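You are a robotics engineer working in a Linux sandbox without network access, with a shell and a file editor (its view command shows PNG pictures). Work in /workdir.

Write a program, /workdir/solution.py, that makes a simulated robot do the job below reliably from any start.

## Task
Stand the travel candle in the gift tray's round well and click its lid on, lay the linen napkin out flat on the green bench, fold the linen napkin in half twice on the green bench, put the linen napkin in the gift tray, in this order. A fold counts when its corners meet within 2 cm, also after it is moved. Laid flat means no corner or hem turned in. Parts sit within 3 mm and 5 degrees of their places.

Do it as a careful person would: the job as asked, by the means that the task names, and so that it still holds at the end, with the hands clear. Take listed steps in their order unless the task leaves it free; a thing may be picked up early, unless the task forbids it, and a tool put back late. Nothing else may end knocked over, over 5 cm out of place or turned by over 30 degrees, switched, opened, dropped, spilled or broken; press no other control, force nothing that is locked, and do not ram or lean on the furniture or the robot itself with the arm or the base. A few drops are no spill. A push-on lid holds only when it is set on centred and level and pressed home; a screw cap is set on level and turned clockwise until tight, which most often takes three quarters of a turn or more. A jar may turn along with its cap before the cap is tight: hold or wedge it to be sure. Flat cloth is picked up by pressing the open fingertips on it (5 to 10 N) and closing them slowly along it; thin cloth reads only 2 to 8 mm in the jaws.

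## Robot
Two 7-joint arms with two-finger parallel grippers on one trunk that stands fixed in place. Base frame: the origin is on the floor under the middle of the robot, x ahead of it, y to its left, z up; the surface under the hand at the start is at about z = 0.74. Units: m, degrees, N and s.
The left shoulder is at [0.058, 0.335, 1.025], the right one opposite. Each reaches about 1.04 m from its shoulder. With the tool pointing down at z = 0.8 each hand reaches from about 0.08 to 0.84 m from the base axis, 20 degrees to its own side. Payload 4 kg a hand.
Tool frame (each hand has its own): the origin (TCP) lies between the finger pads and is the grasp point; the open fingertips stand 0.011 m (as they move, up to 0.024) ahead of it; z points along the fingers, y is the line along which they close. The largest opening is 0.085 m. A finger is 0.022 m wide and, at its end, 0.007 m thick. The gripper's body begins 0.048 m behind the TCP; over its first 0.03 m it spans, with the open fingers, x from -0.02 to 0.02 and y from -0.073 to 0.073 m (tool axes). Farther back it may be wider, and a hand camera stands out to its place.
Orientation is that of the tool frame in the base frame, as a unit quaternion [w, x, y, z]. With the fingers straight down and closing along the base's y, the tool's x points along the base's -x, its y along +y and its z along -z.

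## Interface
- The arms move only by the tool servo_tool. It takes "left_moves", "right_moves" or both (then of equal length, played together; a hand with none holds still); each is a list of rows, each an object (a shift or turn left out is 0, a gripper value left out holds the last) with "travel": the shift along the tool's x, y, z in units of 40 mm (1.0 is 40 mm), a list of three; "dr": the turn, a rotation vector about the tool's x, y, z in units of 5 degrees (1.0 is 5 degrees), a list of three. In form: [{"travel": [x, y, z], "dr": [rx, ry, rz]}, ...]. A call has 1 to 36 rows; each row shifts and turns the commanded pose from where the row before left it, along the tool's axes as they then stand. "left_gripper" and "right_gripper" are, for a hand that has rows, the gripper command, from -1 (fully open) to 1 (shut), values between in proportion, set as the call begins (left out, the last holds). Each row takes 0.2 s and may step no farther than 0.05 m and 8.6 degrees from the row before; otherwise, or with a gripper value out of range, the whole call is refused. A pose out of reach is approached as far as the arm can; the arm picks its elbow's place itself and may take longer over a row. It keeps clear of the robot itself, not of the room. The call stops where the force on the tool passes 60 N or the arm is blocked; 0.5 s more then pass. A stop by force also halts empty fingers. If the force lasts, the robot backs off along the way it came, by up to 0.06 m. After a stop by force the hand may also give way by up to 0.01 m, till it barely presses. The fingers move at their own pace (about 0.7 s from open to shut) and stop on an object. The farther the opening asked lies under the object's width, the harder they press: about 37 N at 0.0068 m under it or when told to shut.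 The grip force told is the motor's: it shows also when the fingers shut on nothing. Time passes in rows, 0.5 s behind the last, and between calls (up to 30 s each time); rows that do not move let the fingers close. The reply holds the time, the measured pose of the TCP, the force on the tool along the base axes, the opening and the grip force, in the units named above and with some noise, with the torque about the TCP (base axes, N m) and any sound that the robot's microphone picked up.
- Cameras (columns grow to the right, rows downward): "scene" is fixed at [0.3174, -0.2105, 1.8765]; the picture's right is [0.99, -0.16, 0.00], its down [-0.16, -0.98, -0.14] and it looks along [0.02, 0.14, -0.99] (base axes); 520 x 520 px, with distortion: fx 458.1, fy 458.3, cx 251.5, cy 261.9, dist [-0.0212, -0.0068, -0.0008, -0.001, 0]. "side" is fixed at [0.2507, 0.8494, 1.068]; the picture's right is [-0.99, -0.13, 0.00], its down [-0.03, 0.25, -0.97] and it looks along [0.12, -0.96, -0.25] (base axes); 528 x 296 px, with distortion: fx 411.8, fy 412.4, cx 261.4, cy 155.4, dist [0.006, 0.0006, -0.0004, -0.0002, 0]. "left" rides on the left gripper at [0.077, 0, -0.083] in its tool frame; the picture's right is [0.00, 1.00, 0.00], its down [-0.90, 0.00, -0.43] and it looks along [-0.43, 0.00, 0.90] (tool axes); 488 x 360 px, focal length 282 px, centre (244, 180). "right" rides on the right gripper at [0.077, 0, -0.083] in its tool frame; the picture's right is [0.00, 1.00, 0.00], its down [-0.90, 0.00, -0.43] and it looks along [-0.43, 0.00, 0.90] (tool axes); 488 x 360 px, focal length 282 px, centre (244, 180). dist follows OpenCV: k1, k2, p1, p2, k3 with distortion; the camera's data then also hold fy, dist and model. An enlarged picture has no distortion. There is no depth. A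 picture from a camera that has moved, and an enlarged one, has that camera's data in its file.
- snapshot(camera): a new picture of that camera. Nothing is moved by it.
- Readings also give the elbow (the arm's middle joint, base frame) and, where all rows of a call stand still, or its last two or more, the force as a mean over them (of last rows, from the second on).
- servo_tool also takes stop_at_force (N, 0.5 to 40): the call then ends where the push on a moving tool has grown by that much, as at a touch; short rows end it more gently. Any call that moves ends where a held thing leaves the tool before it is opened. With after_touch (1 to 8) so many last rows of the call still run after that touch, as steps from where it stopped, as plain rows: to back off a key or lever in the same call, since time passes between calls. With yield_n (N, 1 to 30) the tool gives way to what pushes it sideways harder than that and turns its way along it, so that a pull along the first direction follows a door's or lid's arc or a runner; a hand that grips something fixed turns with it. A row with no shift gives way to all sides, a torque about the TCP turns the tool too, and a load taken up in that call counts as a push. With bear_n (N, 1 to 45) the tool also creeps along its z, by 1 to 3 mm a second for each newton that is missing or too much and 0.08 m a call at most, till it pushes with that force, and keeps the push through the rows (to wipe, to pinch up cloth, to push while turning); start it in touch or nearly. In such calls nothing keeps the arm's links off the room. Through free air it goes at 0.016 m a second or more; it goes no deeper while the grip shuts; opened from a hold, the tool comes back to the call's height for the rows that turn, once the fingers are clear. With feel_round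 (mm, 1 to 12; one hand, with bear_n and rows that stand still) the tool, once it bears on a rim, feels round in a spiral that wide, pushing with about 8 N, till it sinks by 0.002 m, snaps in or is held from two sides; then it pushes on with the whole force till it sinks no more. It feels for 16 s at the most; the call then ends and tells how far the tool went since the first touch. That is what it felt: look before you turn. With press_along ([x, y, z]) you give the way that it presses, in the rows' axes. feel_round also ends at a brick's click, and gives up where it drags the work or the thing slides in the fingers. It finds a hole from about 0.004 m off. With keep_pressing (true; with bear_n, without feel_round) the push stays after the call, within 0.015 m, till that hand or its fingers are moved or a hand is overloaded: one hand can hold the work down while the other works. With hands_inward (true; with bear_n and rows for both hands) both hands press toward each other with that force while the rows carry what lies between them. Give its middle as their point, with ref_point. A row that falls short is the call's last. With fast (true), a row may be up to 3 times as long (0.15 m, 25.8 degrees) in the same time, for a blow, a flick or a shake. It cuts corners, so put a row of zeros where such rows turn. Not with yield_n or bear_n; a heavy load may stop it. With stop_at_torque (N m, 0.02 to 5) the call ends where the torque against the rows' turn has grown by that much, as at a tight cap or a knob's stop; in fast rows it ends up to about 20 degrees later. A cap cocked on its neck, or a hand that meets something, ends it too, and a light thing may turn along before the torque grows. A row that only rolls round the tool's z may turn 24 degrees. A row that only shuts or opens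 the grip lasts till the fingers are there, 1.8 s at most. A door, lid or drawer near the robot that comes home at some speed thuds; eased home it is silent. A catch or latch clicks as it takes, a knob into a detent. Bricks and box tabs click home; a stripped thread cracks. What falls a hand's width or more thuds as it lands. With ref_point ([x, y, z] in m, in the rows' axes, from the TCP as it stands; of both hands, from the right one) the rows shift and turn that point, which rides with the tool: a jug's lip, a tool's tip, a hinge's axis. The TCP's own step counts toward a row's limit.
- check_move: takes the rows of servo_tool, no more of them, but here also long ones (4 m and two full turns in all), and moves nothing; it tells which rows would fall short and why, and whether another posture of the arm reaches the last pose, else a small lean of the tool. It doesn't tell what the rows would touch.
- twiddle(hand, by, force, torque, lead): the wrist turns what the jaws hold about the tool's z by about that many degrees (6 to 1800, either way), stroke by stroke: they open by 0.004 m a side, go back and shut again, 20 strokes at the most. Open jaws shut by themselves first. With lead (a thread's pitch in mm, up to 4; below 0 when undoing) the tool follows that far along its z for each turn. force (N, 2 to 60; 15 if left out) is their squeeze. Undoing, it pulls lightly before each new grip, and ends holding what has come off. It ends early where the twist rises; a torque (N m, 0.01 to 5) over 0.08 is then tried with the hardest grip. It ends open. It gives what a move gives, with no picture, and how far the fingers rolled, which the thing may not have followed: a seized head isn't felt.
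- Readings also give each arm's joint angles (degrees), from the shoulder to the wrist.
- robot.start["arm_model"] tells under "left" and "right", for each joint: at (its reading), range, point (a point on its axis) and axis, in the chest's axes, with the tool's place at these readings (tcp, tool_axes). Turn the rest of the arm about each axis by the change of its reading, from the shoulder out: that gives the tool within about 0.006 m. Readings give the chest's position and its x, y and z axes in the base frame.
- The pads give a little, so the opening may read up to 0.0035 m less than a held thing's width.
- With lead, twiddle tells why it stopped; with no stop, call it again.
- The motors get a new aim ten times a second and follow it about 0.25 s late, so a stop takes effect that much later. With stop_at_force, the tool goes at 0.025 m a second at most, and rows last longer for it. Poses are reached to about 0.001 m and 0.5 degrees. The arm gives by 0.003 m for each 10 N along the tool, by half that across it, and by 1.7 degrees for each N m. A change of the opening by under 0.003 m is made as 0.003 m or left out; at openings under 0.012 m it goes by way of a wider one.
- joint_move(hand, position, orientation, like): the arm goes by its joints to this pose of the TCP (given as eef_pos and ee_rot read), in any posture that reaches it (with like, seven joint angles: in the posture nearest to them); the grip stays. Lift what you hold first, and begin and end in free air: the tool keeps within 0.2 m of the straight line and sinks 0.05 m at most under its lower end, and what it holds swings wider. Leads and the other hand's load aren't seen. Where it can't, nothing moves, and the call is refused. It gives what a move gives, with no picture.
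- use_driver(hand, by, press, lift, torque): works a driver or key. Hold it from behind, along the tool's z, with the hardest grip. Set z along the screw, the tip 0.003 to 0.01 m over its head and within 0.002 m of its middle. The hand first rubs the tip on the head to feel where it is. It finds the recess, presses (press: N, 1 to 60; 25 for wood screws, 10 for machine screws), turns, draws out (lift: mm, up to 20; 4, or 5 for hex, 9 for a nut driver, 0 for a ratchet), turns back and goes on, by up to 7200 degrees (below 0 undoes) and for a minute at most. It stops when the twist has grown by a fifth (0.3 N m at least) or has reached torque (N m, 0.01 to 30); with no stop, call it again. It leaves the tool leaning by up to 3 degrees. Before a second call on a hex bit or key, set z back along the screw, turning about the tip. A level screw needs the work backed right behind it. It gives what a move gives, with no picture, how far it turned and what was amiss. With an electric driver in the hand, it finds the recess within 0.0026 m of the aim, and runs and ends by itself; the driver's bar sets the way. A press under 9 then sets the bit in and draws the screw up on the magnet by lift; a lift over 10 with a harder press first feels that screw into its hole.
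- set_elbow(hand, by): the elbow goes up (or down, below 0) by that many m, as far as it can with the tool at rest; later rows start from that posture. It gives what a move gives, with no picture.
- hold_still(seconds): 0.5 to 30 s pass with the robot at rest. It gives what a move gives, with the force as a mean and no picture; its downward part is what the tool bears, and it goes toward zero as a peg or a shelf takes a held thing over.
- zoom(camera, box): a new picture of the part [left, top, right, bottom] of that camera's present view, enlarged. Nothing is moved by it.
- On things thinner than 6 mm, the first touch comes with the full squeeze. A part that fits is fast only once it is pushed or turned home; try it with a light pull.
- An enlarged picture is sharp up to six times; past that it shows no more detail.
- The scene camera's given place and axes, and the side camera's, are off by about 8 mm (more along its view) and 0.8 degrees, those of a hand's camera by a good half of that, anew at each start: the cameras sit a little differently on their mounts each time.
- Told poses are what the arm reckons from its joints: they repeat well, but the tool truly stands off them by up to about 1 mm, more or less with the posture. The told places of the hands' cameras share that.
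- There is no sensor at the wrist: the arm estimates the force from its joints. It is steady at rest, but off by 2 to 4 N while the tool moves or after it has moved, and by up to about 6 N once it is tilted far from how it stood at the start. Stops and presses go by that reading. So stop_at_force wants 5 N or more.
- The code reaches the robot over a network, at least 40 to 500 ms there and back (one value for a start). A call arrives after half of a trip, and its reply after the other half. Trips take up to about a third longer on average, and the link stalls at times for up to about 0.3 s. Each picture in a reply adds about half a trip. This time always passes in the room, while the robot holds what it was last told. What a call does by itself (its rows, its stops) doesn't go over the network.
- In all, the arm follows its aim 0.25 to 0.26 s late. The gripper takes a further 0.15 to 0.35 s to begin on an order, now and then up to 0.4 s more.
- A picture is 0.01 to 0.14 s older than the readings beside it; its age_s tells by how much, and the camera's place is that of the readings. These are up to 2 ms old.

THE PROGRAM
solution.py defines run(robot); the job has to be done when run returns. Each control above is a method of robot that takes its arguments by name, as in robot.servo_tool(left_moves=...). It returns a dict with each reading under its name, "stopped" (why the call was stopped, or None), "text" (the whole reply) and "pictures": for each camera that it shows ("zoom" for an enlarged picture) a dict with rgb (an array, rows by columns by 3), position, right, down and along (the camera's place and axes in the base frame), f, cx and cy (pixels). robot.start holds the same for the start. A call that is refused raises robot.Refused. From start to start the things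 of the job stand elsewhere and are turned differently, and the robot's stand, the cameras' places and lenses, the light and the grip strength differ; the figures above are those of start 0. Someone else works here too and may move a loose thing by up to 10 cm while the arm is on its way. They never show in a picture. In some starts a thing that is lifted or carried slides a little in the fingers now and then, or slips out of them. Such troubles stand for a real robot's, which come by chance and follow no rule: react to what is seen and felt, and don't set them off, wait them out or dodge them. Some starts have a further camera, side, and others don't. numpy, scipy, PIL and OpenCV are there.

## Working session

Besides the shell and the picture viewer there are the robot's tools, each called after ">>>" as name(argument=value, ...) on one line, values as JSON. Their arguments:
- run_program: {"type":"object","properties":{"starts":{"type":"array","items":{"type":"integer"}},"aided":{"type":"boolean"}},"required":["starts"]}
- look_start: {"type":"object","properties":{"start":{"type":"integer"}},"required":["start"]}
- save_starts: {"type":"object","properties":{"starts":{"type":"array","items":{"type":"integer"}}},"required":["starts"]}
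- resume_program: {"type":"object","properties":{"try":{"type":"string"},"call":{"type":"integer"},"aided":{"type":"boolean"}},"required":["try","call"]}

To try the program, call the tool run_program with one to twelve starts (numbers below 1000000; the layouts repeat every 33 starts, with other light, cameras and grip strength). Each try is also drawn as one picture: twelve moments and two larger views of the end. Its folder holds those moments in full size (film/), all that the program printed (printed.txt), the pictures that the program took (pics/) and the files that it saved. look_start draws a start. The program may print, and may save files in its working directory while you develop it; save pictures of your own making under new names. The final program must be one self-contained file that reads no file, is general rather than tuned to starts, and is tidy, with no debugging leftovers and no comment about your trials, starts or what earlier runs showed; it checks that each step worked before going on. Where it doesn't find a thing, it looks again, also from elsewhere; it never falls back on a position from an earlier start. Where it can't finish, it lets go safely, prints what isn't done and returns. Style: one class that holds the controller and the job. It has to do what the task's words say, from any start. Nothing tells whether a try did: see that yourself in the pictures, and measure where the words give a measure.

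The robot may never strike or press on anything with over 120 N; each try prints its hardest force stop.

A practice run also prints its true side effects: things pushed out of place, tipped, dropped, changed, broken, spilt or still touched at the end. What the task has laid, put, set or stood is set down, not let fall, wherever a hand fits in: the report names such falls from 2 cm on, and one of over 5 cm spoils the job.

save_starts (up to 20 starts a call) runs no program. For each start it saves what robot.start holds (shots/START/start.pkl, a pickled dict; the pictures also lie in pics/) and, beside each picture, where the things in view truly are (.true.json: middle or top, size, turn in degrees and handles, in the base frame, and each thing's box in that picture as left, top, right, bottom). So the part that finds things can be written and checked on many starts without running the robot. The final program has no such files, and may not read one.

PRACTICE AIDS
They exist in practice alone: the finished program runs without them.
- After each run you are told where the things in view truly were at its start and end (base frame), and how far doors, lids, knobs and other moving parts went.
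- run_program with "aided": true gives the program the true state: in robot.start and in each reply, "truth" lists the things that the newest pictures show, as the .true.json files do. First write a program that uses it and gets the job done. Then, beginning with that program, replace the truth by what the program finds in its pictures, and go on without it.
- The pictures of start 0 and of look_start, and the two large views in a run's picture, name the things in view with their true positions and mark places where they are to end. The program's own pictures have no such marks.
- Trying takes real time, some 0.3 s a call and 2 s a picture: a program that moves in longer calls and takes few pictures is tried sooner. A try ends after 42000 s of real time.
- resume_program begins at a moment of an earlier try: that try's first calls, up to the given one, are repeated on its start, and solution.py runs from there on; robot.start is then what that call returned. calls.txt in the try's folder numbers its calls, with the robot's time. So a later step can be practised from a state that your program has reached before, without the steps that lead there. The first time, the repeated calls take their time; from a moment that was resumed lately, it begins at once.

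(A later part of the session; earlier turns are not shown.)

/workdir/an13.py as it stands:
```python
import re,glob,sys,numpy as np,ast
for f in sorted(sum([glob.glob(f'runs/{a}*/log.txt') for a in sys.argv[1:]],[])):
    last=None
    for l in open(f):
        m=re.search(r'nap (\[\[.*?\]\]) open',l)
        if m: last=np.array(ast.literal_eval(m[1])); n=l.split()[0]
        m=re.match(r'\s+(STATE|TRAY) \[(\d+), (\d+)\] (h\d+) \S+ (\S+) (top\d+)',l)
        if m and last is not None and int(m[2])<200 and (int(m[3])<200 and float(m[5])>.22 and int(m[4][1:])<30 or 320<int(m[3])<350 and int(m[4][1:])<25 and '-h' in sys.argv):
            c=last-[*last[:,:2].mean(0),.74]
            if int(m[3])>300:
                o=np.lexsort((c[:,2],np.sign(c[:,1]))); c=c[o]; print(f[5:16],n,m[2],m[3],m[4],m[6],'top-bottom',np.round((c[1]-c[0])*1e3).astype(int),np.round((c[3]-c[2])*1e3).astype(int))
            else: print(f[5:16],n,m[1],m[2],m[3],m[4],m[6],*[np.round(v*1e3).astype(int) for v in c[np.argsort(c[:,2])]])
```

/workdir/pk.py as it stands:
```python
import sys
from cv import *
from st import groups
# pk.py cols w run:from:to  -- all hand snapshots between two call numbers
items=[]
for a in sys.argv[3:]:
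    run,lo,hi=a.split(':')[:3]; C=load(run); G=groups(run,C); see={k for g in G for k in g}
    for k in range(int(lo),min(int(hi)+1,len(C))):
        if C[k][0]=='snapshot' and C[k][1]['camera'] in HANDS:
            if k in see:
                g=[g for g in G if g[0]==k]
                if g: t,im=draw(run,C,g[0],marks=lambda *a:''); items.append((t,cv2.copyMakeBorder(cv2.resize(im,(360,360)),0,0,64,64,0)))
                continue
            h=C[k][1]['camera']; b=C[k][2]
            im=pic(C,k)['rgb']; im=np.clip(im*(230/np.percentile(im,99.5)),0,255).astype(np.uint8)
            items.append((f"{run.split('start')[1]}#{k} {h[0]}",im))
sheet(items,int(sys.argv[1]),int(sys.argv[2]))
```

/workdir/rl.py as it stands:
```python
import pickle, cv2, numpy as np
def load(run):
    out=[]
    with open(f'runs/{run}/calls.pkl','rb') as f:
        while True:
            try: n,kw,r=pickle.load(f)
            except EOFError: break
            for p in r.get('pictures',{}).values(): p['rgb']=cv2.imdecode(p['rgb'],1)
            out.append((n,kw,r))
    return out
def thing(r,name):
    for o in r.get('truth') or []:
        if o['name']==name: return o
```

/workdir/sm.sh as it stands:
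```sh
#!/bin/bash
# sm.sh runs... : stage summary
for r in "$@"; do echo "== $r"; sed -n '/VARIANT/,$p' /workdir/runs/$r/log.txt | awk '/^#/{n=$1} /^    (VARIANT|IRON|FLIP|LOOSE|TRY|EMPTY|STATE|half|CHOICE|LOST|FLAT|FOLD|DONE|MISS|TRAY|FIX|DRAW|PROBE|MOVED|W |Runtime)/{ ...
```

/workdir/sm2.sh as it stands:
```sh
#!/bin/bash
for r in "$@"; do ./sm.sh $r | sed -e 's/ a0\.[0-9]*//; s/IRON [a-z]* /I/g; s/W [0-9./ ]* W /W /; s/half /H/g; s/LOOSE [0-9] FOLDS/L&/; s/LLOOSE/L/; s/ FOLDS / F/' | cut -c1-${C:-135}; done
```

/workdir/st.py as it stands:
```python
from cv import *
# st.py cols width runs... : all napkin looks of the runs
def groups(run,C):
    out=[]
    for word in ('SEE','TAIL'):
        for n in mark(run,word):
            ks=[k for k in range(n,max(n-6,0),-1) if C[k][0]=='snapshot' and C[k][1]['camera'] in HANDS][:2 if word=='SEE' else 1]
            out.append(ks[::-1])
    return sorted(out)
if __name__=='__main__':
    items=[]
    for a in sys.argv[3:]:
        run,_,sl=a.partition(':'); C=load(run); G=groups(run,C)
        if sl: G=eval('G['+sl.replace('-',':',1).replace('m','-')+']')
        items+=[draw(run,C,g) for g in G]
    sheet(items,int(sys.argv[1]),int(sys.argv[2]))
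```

```bash
cd /workdir && grep -h -A2 '^    W [0-9]' runs/019_start26/log.txt runs/019_start7/log.txt | grep '^    W [0-9]' | paste - - | head -24; python an13.py 019 | cut -c1-150
```

```text
    W 4.7/6 3.7/5	    W 4.7/6 3.7/4
    W 2.8/21 2.5/5	    W 2.8/21 2.5/5
    W 2.5/7 2.5/4	    W 2.5/7 2.5/4
    W 2.8/4 2.5/6	    W 2.8/4 2.5/6
    W 4.0/3 1.9/3	    W 4.0/3 1.9/4
    W 2.8/21 2.5/4	    W 2.8/21 2.5/3
    W 2.5/4 1.9/21	    W 2.5/4 1.9/21
    W 3.7/7 1.9/6	    W 3.7/7 1.9/6
    W 2.5/3 1.9/21	    W 2.5/3 1.9/21
    W 8.7/21 7.1/13	    W 8.7/21 7.1/12
    W 2.5/3 2.5/8	    W 2.5/2 2.5/8
    W 3.1/21 2.5/3	    W 3.1/21 2.5/3
    W 2.5/7 1.9/21	    W 2.5/7 1.9/21
    W 3.1/3 3.7/20	    W 3.1/3 3.7/20
    W 4.0/6 2.5/21	    W 4.0/6 2.5/21
    W 2.8/4 3.1/5	    W 2.8/4 3.1/6
    W 3.7/6 1.9/20	    W 3.7/6 1.9/21
    W 4.7/5 2.5/21	    W 4.7/5 2.5/21
    W 4.2/6 1.5/21	    W 4.2/6 1.5/21
    W 4.2/4 2.3/4	    W 4.2/3 2.3/5
    W 2.3/5 2.3/8	    W 2.3/5 2.3/8
    W 9.5/18 3.4/3	    W 9.5/18 3.4/3
    W 1.9/6 2.7/5	    W 1.9/6 2.7/5
    W 2.3/6 2.3/8	    W 2.3/6 2.3/7
019_start1/ #542 STATE 171 185 h17 top24 [ 5 -4  1] [4 1 2] [ 4 -2  4] [-14   7   5]
019_start14 #216 STATE 172 177 h12 top24 [12 -6  1] [1 3 1] [-12   3   1] [-2 -1  3]
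019_start14 #244 TRAY 170 175 h18 top34 [-1 -6  6] [2 2 6] [-1  6  6] [ 0 -1  8]
019_start15 #244 STATE 176 185 h27 top27 [-23  21   1] [ 12 -11   1] [ 7 -6  2] [ 4 -4  4]
019_start15 #485 STATE 170 170 h7 top22 [-7  0  1] [-5  3  1] [ 1 -1  1] [11 -2  1]
019_start15 #513 TRAY 167 167 h8 top24 [-1 -6  6] [1 3 8] [-1  2  8] [2 2 9]
019_start19 #273 STATE 170 190 h27 top30 [ 10 -11   1] [ 6 -5  1] [-20  23   1] [ 6 -7  3]
019_start19 #490 STATE 180 186 h23 top18 [-12   4   1] [  6 -17   2] [ 4  5 12] [ 0  9 12]
019_start2/ #578 STATE 168 185 h21 top29 [  4 -14   1] [-15   0   1] [-2 -9  2] [13 23  2]
019_start20 #333 STATE 171 173 h13 top23 [-3 -4  1] [3 1 1] [0 2 1] [ 1  0 15]
019_start20 #361 TRAY 164 172 h23 top37 [1 0 6] [ 0 -1  6] [-3  2  7] [ 2 -3 20]
019_start20 #552 STATE 171 172 h18 top21 [ 3 -2  1] [-6  2  1] [6 3 2] [-2 -3  2]
019_start20 #579 STATE 171 173 h16 top20 [ 2 -1  1] [-6  2  1] [5 3 2] [-1 -5  2]
019_start20 #605 STATE 172 177 h18 top22 [0 0 1] [-9  4  1] [3 5 2] [ 7 -8  4]
019_start22 #214 STATE 181 187 h20 top22 [-1  5  1] [-22  16   2] [11 -9  7] [ 11 -12  11]
019_start22 #423 STATE 174 181 h16 top24 [13 -4  1] [-14   6   1] [1 1 2] [ 1 -5  9]
019_start22 #451 TRAY 173 186 h21 top33 [-2 -9  6] [ 6 12  6] [4 7 6] [-7 -9 15]
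019_start22 #629 STATE 169 178 h29 top31 [-8  1  1] [12 -6  2] [-8  7  5] [ 4 -2  8]
019_start25 #393 TRAY 169 171 h22 top38 [-50  -1   6] [ 93 -26  12] [-16  30  12] [-26  -4  36]
019_start31 #409 STATE 175 185 h22 top18 [-19  17   1] [19 -1  1] [ 2 -6  3] [ -1 -10   4]
019_start7/ #312 STATE 163 171 h12 top28 [-1  1  1] [ 6 -1  1] [-5  2  2] [ 0 -1 12]
019_start7/ #340 TRAY 163 168 h13 top37 [-1  1  7] [1 6 8] [2 5 9] [ -3 -12  17]
```

```bash
cd /workdir && cat > an14.py <<'EOF'
# fold 2: corners relative to the middle between the hands, at the peeks and after
import re,glob,sys,numpy as np,ast
for f in sorted(sum([glob.glob(f'runs/{a}*/log.txt') for a in sys.argv[1:]],[])):
    st=None; tag=None; pos={}
    for l in open(f):
        if 'FOLDS 1' in l: st=1; out=[]; c0=last; 
        for h,p in re.findall(r'\| ([lr]) (\[.*?\])',l): pos[h]=np.array(ast.literal_eval(p))
        m=re.search(r'nap (\[\[.*?\]\]) open',l)
        if m: last=np.array(ast.literal_eval(m[1])); n=l.split()[0]
        if st and l.startswith('    W'): W=l.strip()
        if st and 'PEEK' in l: tag=l.split()[1]; continue
        if st and (tag and m or 'STATE' in l):
            o=np.lexsort((c0[:,2],np.sign(c0[:,1]-c0[:,1].mean())))
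            ref=(pos['l']+pos['r'])/2-[0,0,.0245] if tag else np.array([*last[:,:2].mean(0),.74])
            out.append(f"   {tag or 'end':6s} "+' '.join(str(np.round((last[k]-ref)*1e3).astype(int)) for k in o))
            if not tag: print(f[5:16],n,W,l.split('a0')[0].strip(),'z0',np.round(c0[o,2]*1e3-740).astype(int)); print('\n'.join(out)); st=None
            tag=None
EOF
python an14.py 019
```

```text
019_start1/ #542 W 3.6/5 3.2/25 STATE [171, 185] h17 z0 [1 4 1 1]
   lifted [ -55  -10 -151] [ -63  -10 -133] [ -80    9 -131] [ -69   -4 -136]
   down   [-141  -68   -7] [-121  -78  -10] [-127  -89   -9] [-127  -83  -10]
   end    [-14   7   5] [ 5 -4  1] [ 4 -2  4] [4 1 2]
019_start14 #216 W 4.1/10 5.9/6 STATE [172, 177] h12 z0 [1 2 1 2]
   lifted [ -63    5 -140] [ -68    0 -132] [ -65    8 -149] [ -72    5 -129]
   down   [-130  -74   -9] [-117  -81   -9] [-143  -75   -9] [-131  -79   -7]
   end    [1 3 1] [12 -6  1] [-12   3   1] [-2 -1  3]
019_start14 #467 W 4.1/6 4.3/23 STATE [181, 205] h41 z0 [1 1 1 2]
   lifted [ -36   -9 -131] [ -37  -11 -126] [ -25   12 -129] [ -40   24 -125]
   down   [-120  -25   -9] [-118  -27   -9] [-132  -55   -9] [-129  -70   -9]
   end    [ 5 20  1] [ 7 18  0] [ -7 -11   1] [ -6 -27   1]
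019_start15 #244 W 3.6/21 4.8/21 STATE [176, 185] h27 z0 [1 2 1 2]
   lifted [ -74   -1 -137] [ -75   -5 -135] [ -50   20 -159] [ -71   12 -124]
   down   [-132  -73   -7] [-127  -79   -8] [-162  -46   -8] [-134  -72   -5]
   end    [ 7 -6  2] [ 12 -11   1] [-23  21   1] [ 4 -4  4]
019_start15 #485 W 3.6/21 4.3/13 STATE [170, 170] h7 z0 [1 1 1 2]
   lifted [ -70   -1 -134] [ -67   -2 -125] [ -67   -1 -135] [ -67    1 -134]
   down   [-123  -73  -10] [-113  -73  -10] [-129  -68  -10] [-132  -71  -10]
   end    [ 1 -1  1] [11 -2  1] [-5  3  1] [-7  0  1]
019_start19 #273 W 3.7/36 8.2/36 STATE [170, 190] h27 z0 [1 7 1 2]
   lifted [ -41  -19 -158] [ -75  -17 -133] [ -71    9 -134] [ -72   27 -131]
   down   [-152  -48   -9] [-121  -82   -9] [-130  -77   -9] [-132  -78   -8]
   end    [-20  23   1] [ 10 -11   1] [ 6 -5  1] [ 6 -7  3]
019_start19 #490 W 2.7/36 3.1/13 STATE [180, 186] h23 z0 [1 3 2 2]
   lifted [ -56  -25 -146] [ -73  -21 -130] [ -64   -7 -124] [ -59   -3 -123]
   down   [-143  -50  -10] [-125  -71  -10] [-126  -50    0] [-131  -45    0]
   end    [-12   4   1] [  6 -17   2] [ 4  5 12] [ 0  9 12]
019_start2/ #578 W 4.0/30 2.7/29 STATE [168, 185] h21 z0 [1 1 1 1]
   lifted [ -46    2 -143] [ -52  -13 -126] [ -71    5 -132] [ -76    6 -133]
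   down   [-136  -72   -8] [-106  -51   -6] [-131  -79   -6] [-130  -76   -7]
   end    [-15   0   1] [13 23  2] [  4 -14   1] [-2 -9  2]
019_start20 #333 W 3.3/23 3.3/23 STATE [171, 173] h13 z0 [ 1  8  1 13]
   lifted [ -76   -7 -136] [ -75  -25 -127] [ -77   -2 -135] [ -74   28 -124]
   down   [-126  -80   -8] [-122  -81   -8] [-128  -86   -8] [-125  -82    6]
   end    [0 2 1] [3 1 1] [-3 -4  1] [ 1  0 15]
019_start20 #552 W 3.0/9 4.4/23 STATE [171, 172] h18 z0 [1 1 1 1]
   lifted [ -64   -5 -131] [ -64   -7 -132] [ -73    1 -133] [ -69    0 -136]
   down   [-122  -68   -8] [-124  -73   -9] [-133  -79   -9] [-134  -71   -9]
   end    [6 3 2] [ 3 -2  1] [-2 -3  2] [-6  2  1]
019_start22 #214 W 3.1/13 3.6/36 STATE [181, 187] h20 z0 [1 2 6 9]
   lifted [ -36  -33 -159] [ -52  -22 -146] [ -68    6 -135] [ -76   19 -130]
   down   [-158  -40   -7] [-138  -52   -8] [-129  -72   -2] [-131  -78    0]
   end    [-22  16   2] [-1  5  1] [11 -9  7] [ 11 -12  11]
019_start22 #423 W 2.8/36 3.1/36 STATE [174, 181] h16 z0 [1 2 1 6]
   lifted [ -66  -14 -150] [ -77  -13 -130] [ -60   -7 -130] [ -72    2 -130]
   down   [-141  -67   -9] [-115  -78   -9] [-127  -73   -8] [-130  -79   -2]
   end    [-14   6   1] [13 -4  1] [1 1 2] [ 1 -5  9]
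019_start22 #629 W 6.7/29 8.4/24 STATE [169, 178] h29 z0 [ 1  1  4 12]
   lifted [ -76   -8 -123] [ -76  -13 -141] [ -61    6 -144] [ -68   21 -125]
   down   [-117  -71   -7] [-138  -67   -8] [-142  -62   -4] [-131  -69   -1]
   end    [12 -6  2] [-8  1  1] [-8  7  5] [ 4 -2  8]
019_start25 #365 W 4.0/8 13.7/25 STATE [156, 177] h27 z0 [ 2 10  1  2]
   lifted [ -61  -17 -158] [ -73  -14 -132] [ -65   -1 -138] [ -74    4 -134]
   end    [-22   2   6] [ 27 -25   1] [  1 -31  21] [-6 53  9]
019_start31 #409 W 3.2/12 2.8/36 STATE [175, 185] h22 z0 [7 8 4 6]
   lifted [ -72  -12 -127] [ -59  -13 -151] [ -70    5 -128] [ -77    5 -132]
   down   [-103  -79   -7] [-142  -61   -7] [-121  -83   -7] [-128  -86   -7]
   end    [19 -1  1] [-19  17   1] [ 2 -6  3] [ -1 -10   4]
019_start7/ #312 W 4.2/21 4.9/13 STATE [163, 171] h12 z0 [ 1  1  1 10]
   lifted [ -69   -7 -134] [ -68   -8 -130] [ -70    0 -134] [ -64   16 -127]
   down   [-123  -79   -9] [-116  -81   -9] [-128  -79   -8] [-128  -81    1]
   end    [-1  1  1] [ 6 -1  1] [-5  2  2] [ 0 -1 12]
```

```bash
cd /workdir && ls old; awk '/def fold_again/,/def put_in_tray/' old/e_job_014.py | head -90; cat src/x_cloth7.py | head -30; for r in runs/014_*; do ./sm2.sh $(basename $r) | awk '/FLAT/{p=1} p||/^==/' | head -6 | cut -c1-120; done
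```

```text
base0.py
c_cloth_012.py
c_cloth_013.py
core0.py
d_job_014.py
e2.py
e_job_011.py
e_job_012.py
e_job_013.py
e_job_014.py
e_job_017.py
e_job_018.py
find.py
round.py
see.py
solution_pre015.py
src009
t1.py
t2.py
t3.py
t4.py
t5.py
t6.py
t7.py
t8.py
t9.py
    def fold_again(self, outline):
        self.park('right')
        self.fold_over(outline, {'left': 0.015}, toward(-90), 2)

    def look_into_tray(self, middle):
        self.go({'right': reaching('right', middle - [0.03, 0], 1.0, -180, lean=(10, 0))}, WIDEST)
        return self.look('right')

    def unfold(self, outline, floor=BENCH):
        """Pinches the top layer of the folded napkin at the corner where the hems meet, and lays it out anew."""
        corner, out = frame(outline)[2], toward(-45)
        spot = pinch_spot(outline, corner - 0.04 * out, out, PINCH)[0]
        self.park('left')
        if self.pinch({'right': shifted(pinching('right', spot, -135, PINCH), z=floor - BENCH + 0.002)}):
            self.lay_anew(['right'], 0)
            return True
        return False

    def put_in_tray(self, outline):


PATIENCE = 800
# start: classic, bite, tilt, hang
PLAN = {0.4353: (1, .024, 1.1, 1), 0.4464: (1, .030, 1.1, 0), 0.4232: (1, .024, 1.3, 0), 0.4693: (1, .030, 1.3, 1),
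        0.444: (1, .027, 1.1, 1), 0.4962: (1, .024, 1.1, 0),
        0.5208: (0, .024, 1.1, 1), 0.5195: (0, .030, 1.1, 1), 0.5181: (0, .024, 1.3, 0), 0.5386: (0, .030, 1.3, 0),
        0.5009: (0, .027, 1.1, 0), 0.5104: (0, .024, 1.3, 1)}


def run(robot):
    job = GiftPacker(robot)
    job.classic, job.bite, job.tilt, job.hang = PLAN.get(robot.start['left_eef_pos'][0], PLAN[0.4353])
    job.repeat = True
    job.calibrate()
    note('mount', job.mount, 'front', job.front)
    job.locate_tray()
    job.stand_candle()
    job.close_candle()
    robot.parts = False
    note('VARIANT', job.classic, job.bite, job.tilt, job.hang, 'tray', job.tray, job.tray_axis)
    job.pack_napkin()
== 014_start10
== 014_start11
 #173 [339,342] h12 .98 top7 FLAT W scoop .0023 .0032 
 #200 [170,352] h22 .5 top31 [28,30] L 0 F1 W scoop .0017 
 #226 [184,276] h92 .34 top37 [22,42,31]  W .0035 
 #245 [142,329] h55 .31 top47 [141,64,63] C (0,F) W .0032 .0 EMPTY 
 #259 [140,316] h56 .31 top41 [140,59,68] C (0,F) W .0067 .0035 H.1091 
== 014_start12
 #160 [335,338] h12 .99 top7 FLAT W .0019 .0019 
 #174 [171,339] h7 .52 top10 [3,6] L 1 F1 W scoop .0025 
 #201 [172,177] h20 .26 top46 [39,41,49,5,31,29] L 0 F2 W scoop .0065 
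 #233 TRAY [175,262] h62 .4 top49 [33,17] False [0.16,.1151] W .0028 
 #254 [145,304] h67 .32 top46 [69,49]  C (0,T) W .0025 .0019 H.1008 
== 014_start13
== 014_start14
 #253 [334,341] h11 1.0 top8 FLAT W scoop .0 .0041 
 #274 [329,335] h10 .95 top10  
== 014_start15
 #163 [338,339] h5 1.0 top5 FLAT W scoop .0017 .0019 
 #191 [173,339] h13 .5 top17 [4,23] L 1 F1 W scoop .0031 
 #218 [176,277] h83 .32 top41 [56,35,23]  W .0053 
 #237 [189,348] h44 .49 top34 [55,120] C (1,F) W .0019 .0024 H.1446 
 #260 [311,311] h140 .57 top34 C (1,F) W .0036 .0019 H.1384 
== 014_start16
 #264 [340,340] h12 1.0 top5 FLAT W scoop .002 .0024 
 #291 [161,341] h12 .48 top24 [40,59] L 1 F1 W scoop .0015 
 #317 [197,241] h74 .3 top35 [21,40,27]  
== 014_start17
 #165 [336,341] h9 1.0 top8 FLAT W scoop .0015 .0012 
 #193 [174,339] h14 .5 top17 [23,92] L 1 F1 W scoop .0015 
 #220 [194,261] h81 .35 top36 [60,51,89]  W .0015 
 #239 [188,429] h141 .45 top34 [82] C (0,T) W .0021 .0021 H.0813 
 #259 [280,285] h78 .53 top32 [123,84] C (-1,T) W .0027 .0021 H.1121 
== 014_start18
 #247 [339,340] h9 .98 top7 FLAT W .0026 .0023 
 #261 [173,341] h8 .51 top13 [4,2] L 1 F1 W scoop .0023 
 #288 [174,178] h22 .25 top34 [34,34,26,2,27,26] L 0 F2 W scoop .0059 
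 #316 [175,178] h22 .26 top34 [29,31,21,2,26,26] L 0 F2 W scoop .005 
 #348 TRAY [177,240] h64 .41 top33 [19,5] False [0.16,.114] 
== 014_start19
 #311 [340,341] h10 1.0 top11 FLAT W .0024 .0024 
 #325 [172,341] h7 .53 top15 [18,9] L 1 F1 W scoop .0075 
 #351 [195,240] h78 .31 top29 [28,22,42]  
== 014_start20
 #270 [338,340] h16 .98 top8 FLAT W scoop .0037 .0044 
 #297 [264,337] h97 .57 top31  
== 014_start21
 #190 [337,338] h11 .99 top9 FLAT W .0024 .0024 
 #204 [175,336] h10 .5 top16 [4,2] L 1 F1 W scoop .0024 
 #230 [185,283] h93 .36 top28 [4,20,24]  W .0045 
 #249 [191,299] h88 .4 top49 [147,14] C (0,T) W .0021 .0021 H.0922 
 #268 [239,320] h58 .61 top33 C (-1,T) W .0021 .0021 H.154 
```

```bash
cd /workdir && cat > an15.py <<'EOF'
# fold 2: centring of the hem pinch against the lag of the lower corners
import re,glob,sys,numpy as np,ast
from rl import *
from scipy.spatial.transform import Rotation
for f in sorted(sum([glob.glob(f'runs/{a}*/log.txt') for a in sys.argv[1:]],[])):
    run=f.split('/')[1]; C=None; st=0
    for l in open(f):
        if l.startswith('#'): n=int(l.split()[0][1:])
        m=re.search(r'nap (\[\[.*?\]\]) open',l)
        if m: last=np.array(ast.literal_eval(m[1]))
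        if 'FOLDS 1' in l: st=1; c0=last
        if st==1 and 'bear_n' in l:
            C=C or load(run); r=C[n][2]; q=r['right_ee_rot']; R=Rotation.from_quat(q[1:]+q[:1]).as_matrix(); w=r['right_width']
            tip=np.array(r['right_eef_pos'])+R[:,2]*np.interp(w,[0,.03,.05,.06,.085],[.0245,.0235,.0205,.0185,.011])
            tip=min(tip+.011*R[:,0],tip-.011*R[:,0],key=lambda p:p[2]); st=2; Ws=[]
        if st==2 and 'right_gripper' in l and 'bear_n' in l: r=C[n][2]; Ws.append('%.1f/%.0f'%(r['right_width']*1e3,r['right_grasp_force'])); end=np.array(r['right_eef_pos'])
        if st==2 and 'PEEK lifted' in l: st=3; continue
        if st==3 and m:
            o=np.lexsort((c0[:,2],np.sign(c0[:,1]-c0[:,1].mean()))); c=c0[o]; u=(c[2]+c[3]-c[0]-c[1])[:2]; u/=np.linalg.norm(u); v=np.array([u[1],-u[0]])
            d=np.linalg.norm(last[o]-np.array(C[n][2]['right_eef_pos']),axis=1)*1e3
            print(f[5:16],n,'w%.0f'%(w*1e3),'along',np.round((c[:,:2]-tip[:2])@u*1e3).astype(int),'in',np.round(-(c[:,:2]-tip[:2])@v*1e3).astype(int),'| reach',np.round(d).astype(int),*Ws); st=0
EOF
python an15.py 019 017
```

```text
Traceback (most recent call last):
  File "/workdir/an15.py", line 20, in <module>
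    d=np.linalg.norm(last[o]-np.array(C[n][2]['right_eef_pos']),axis=1)*1e3
                                      ~~~~~~~^^^^^^^^^^^^^^^^^
KeyError: 'right_eef_pos'
```

```bash
cd /workdir && sed -i "s/np.array(C\[n\]\[2\]\['right_eef_pos'\]),axis=1/np.array(next(C[k][2]['right_eef_pos'] for k in range(n,0,-1) if 'right_eef_pos' in C[k][2])),axis=1/" an15.py && python an15.py 019 017
```

```text
017_start33 356 w46 along [-169 -163  166  170] in [ 0 -2 -2  0] | reach [183 173 180 171] 2.0/29
017_start35 341 w46 along [-171 -166  169  162] in [ 0 -1 -1  0] | reach [175 207 204 168] 2.5/11
017_start36 302 w47 along [-160 -176  158  170] in [ 13 -28  -5  -9] | reach [162 247 225 193] 1.9/7
017_start37 377 w47 along [-170 -168  170  163] in [2 2 3 2] | reach [205 174 175 209] 2.1/25
017_start38 194 w47 along [-171 -168  169  163] in [-1 -2 -3  0] | reach [174 236 228 172] 2.2/42
017_start38 420 w46 along [-171 -166  165  167] in [ 0 -1  3 -3] | reach [178 170 177 181] 5.9/6
017_start39 221 w46 along [-169 -172  169  157] in [ 0 -2 -1 -1] | reach [179 175 178 169] 4.3/5
017_start39 434 w47 along [-170 -167  165  150] in [ -4  -5   3 -12] | reach [204 174 173 194] 2.8/9
017_start41 319 w46 along [-167 -152  167  169] in [  1 -10  -5  -4] | reach [241 169 227 175] 2.5/5
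017_start42 263 w46 along [-171 -170  166  163] in [-2  0  0 -1] | reach [178 174 180 173] 3.6/35
017_start44 172 w46 along [-169 -167  167  169] in [1 3 2 2] | reach [179 169 170 174] 2.4/10
017_start46 188 w47 along [-170 -168  170  166] in [-1  2  1  0] | reach [175 210 233 178] 4.4/6
017_start46 390 w47 along [-167 -169  166  165] in [-1  0 -3  1] | reach [205 176 208 172] 4.8/4
019_start1/ 532 w81 along [-174 -168  169  163] in [-1  5  2  1] | reach [177 158 157 161] 60.0/3 40.8/1 19.2/1 3.2/25
019_start14 206 w81 along [-165 -171  171  167] in [0 1 0 1] | reach [166 158 175 155] 58.9/3 40.0/2 18.9/1 5.9/6
019_start14 457 w81 along [-167 -163  168  165] in [-1  0  0 -1] | reach [158 153 158 153] 59.7/2 38.3/2 19.2/2 4.3/23
019_start15 234 w82 along [-168 -169  170  167] in [1 1 2 1] | reach [162 160 185 149] 60.7/2 39.6/2 19.9/2 4.8/21
019_start15 475 w82 along [-170 -169  168  169] in [-1  0 -1  0] | reach [159 150 160 159] 61.2/2 39.6/2 19.9/1 4.3/13
019_start19 263 w81 along [-168 -168  169  170] in [-3  1 -2  1] | reach [186 159 160 159] 59.5/2 38.8/1 19.7/1 8.2/36
019_start19 480 w81 along [-168 -168  169  169] in [-4 -1 -2 -3] | reach [174 158 150 149] 59.5/2 39.1/1 19.7/1 3.1/12
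019_start2/ 568 w80 along [-167 -166  169  170] in [-2  1  0 -2] | reach [168 152 157 158] 60.0/2 39.3/1 20.0/2 2.7/30
019_start20 323 w82 along [-169 -169  168  161] in [ 1 -1  1 -2] | reach [161 154 160 151] 60.3/2 38.5/2 20.0/2 3.3/22
019_start20 542 w81 along [-166 -170  165  168] in [ 1 -1  2 -1] | reach [156 157 158 161] 58.1/2 40.0/1 18.9/1 4.4/23
019_start22 204 w80 along [-171 -167  165  168] in [-1  2 -1  2] | reach [189 172 160 156] 59.6/3 38.9/2 19.9/1 3.6/36
019_start22 413 w81 along [-171 -167  165  170] in [-4 -1 -4 -2] | reach [176 156 155 155] 58.5/2 40.9/1 19.3/1 3.1/36
019_start22 619 w81 along [-168 -165  170  160] in [ 1 -1 -1  1] | reach [148 167 169 151] 58.5/2 39.5/2 19.3/1 8.4/26
019_start25 345 w81 along [-172 -164  167  169] in [2 1 1 2] | reach [182 156 161 158] 60.8/4 40.4/3 19.6/2 13.7/24
019_start31 399 w81 along [-163 -172  164  170] in [ 0  0 -1  1] | reach [152 176 152 157] 59.2/3 40.0/2 18.8/1 2.8/36
019_start7/ 302 w81 along [-168 -169  167  165] in [ 0  1 -1  1] | reach [160 156 160 154] 60.4/3 39.5/2 18.6/1 4.9/12
```

```bash
cd /workdir && python pk.py 5 320 019_start20:540:634 019_start7:303:341 019_start14:214:245
```

```text
(no output)
```

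View /workdir/v/m.png

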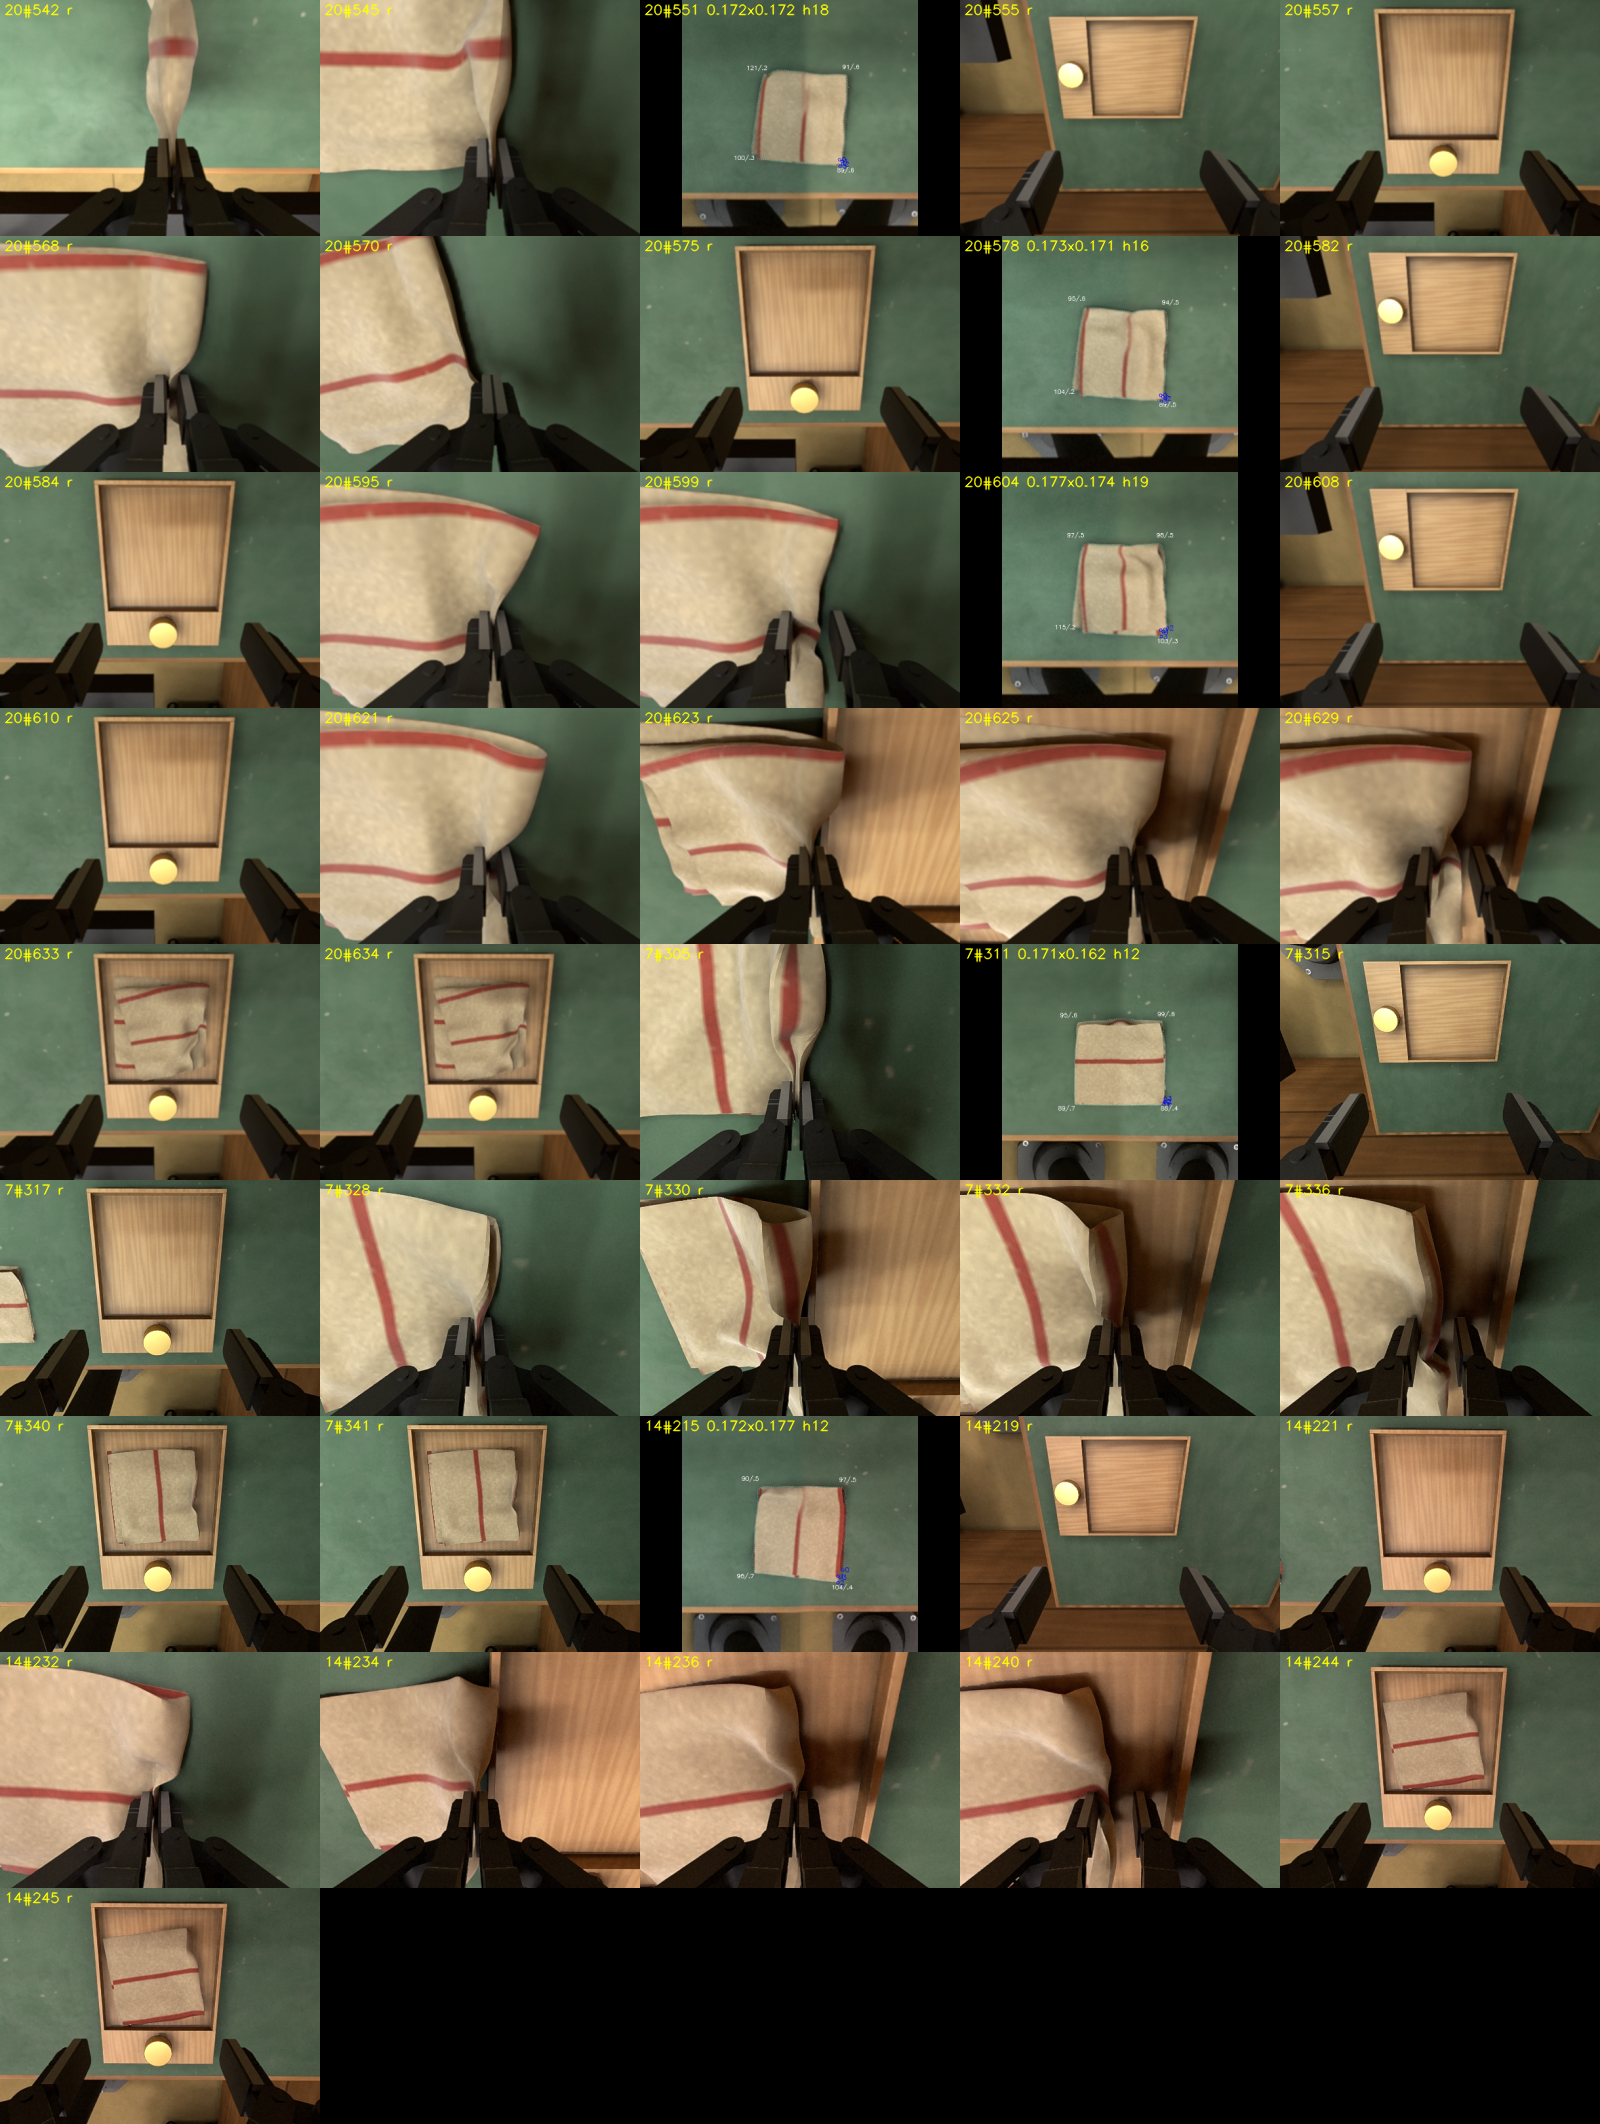

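```bash
cd /workdir && ls && wc -l src/*.py && cat build.sh && cat src/x_cloth10.py
```

```text
an1.py
an10.py
an11.py
an12.py
an13.py
an14.py
an15.py
an2.py
an3.py
an4.py
an5.py
an6.py
an7.py
an8.py
an9.py
build.sh
cal005.pkl
ch.py
cl.sh
cv.py
ds
ds.py
f3.py
fake.py
h.py
h9.py
heaps.py
lg.sh
lib.py
mont.py
mv.py
old
pics
pk.py
pl.py
pn.py
rl.py
runs
shots
sm.sh
sm2.sh
sn.py
solution.py
src
st.py
start0
state.py
t1.py
t2.py
t3.py
tr.py
v
   166 src/a_head.py
   230 src/b_see.py
   152 src/c_cloth.py
   302 src/d_job.py
    70 src/dev.py
   446 src/e_job.py
   127 src/x_cloth1.py
    16 src/x_cloth10.py
   143 src/x_cloth2.py
   113 src/x_cloth3.py
    90 src/x_cloth4.py
    95 src/x_cloth5.py
    25 src/x_cloth6.py
    22 src/x_cloth7.py
    20 src/x_cloth8.py
   145 src/x_cloth9.py
    32 src/x_e1.py
    28 src/x_exp.py
    11 src/x_run.py
     3 src/x_state.py
  2236 total
#!/bin/bash
# build.sh [extra...] : development build
cd /workdir; cat src/a_head.py src/b_see.py $(ls src/c_cloth.py 2>/dev/null) src/d_job.py $(ls src/e_job.py 2>/dev/null) ${1:-src/x_run.py} src/dev.py > solution.py; python -c "import ast;ast.parse(open('solution.py').read())"


PATIENCE = 1400


def run(robot):
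    job = GiftPacker(robot)
    job.repeat = True
    job.calibrate()
    note('mount', job.mount, 'front', job.front)
    job.locate_tray()
    job.stand_candle()
    job.close_candle()
    robot.parts = False
    note('VARIANT', job.front, 'tray', job.tray, job.tray_axis)
    job.pack_napkin()
```

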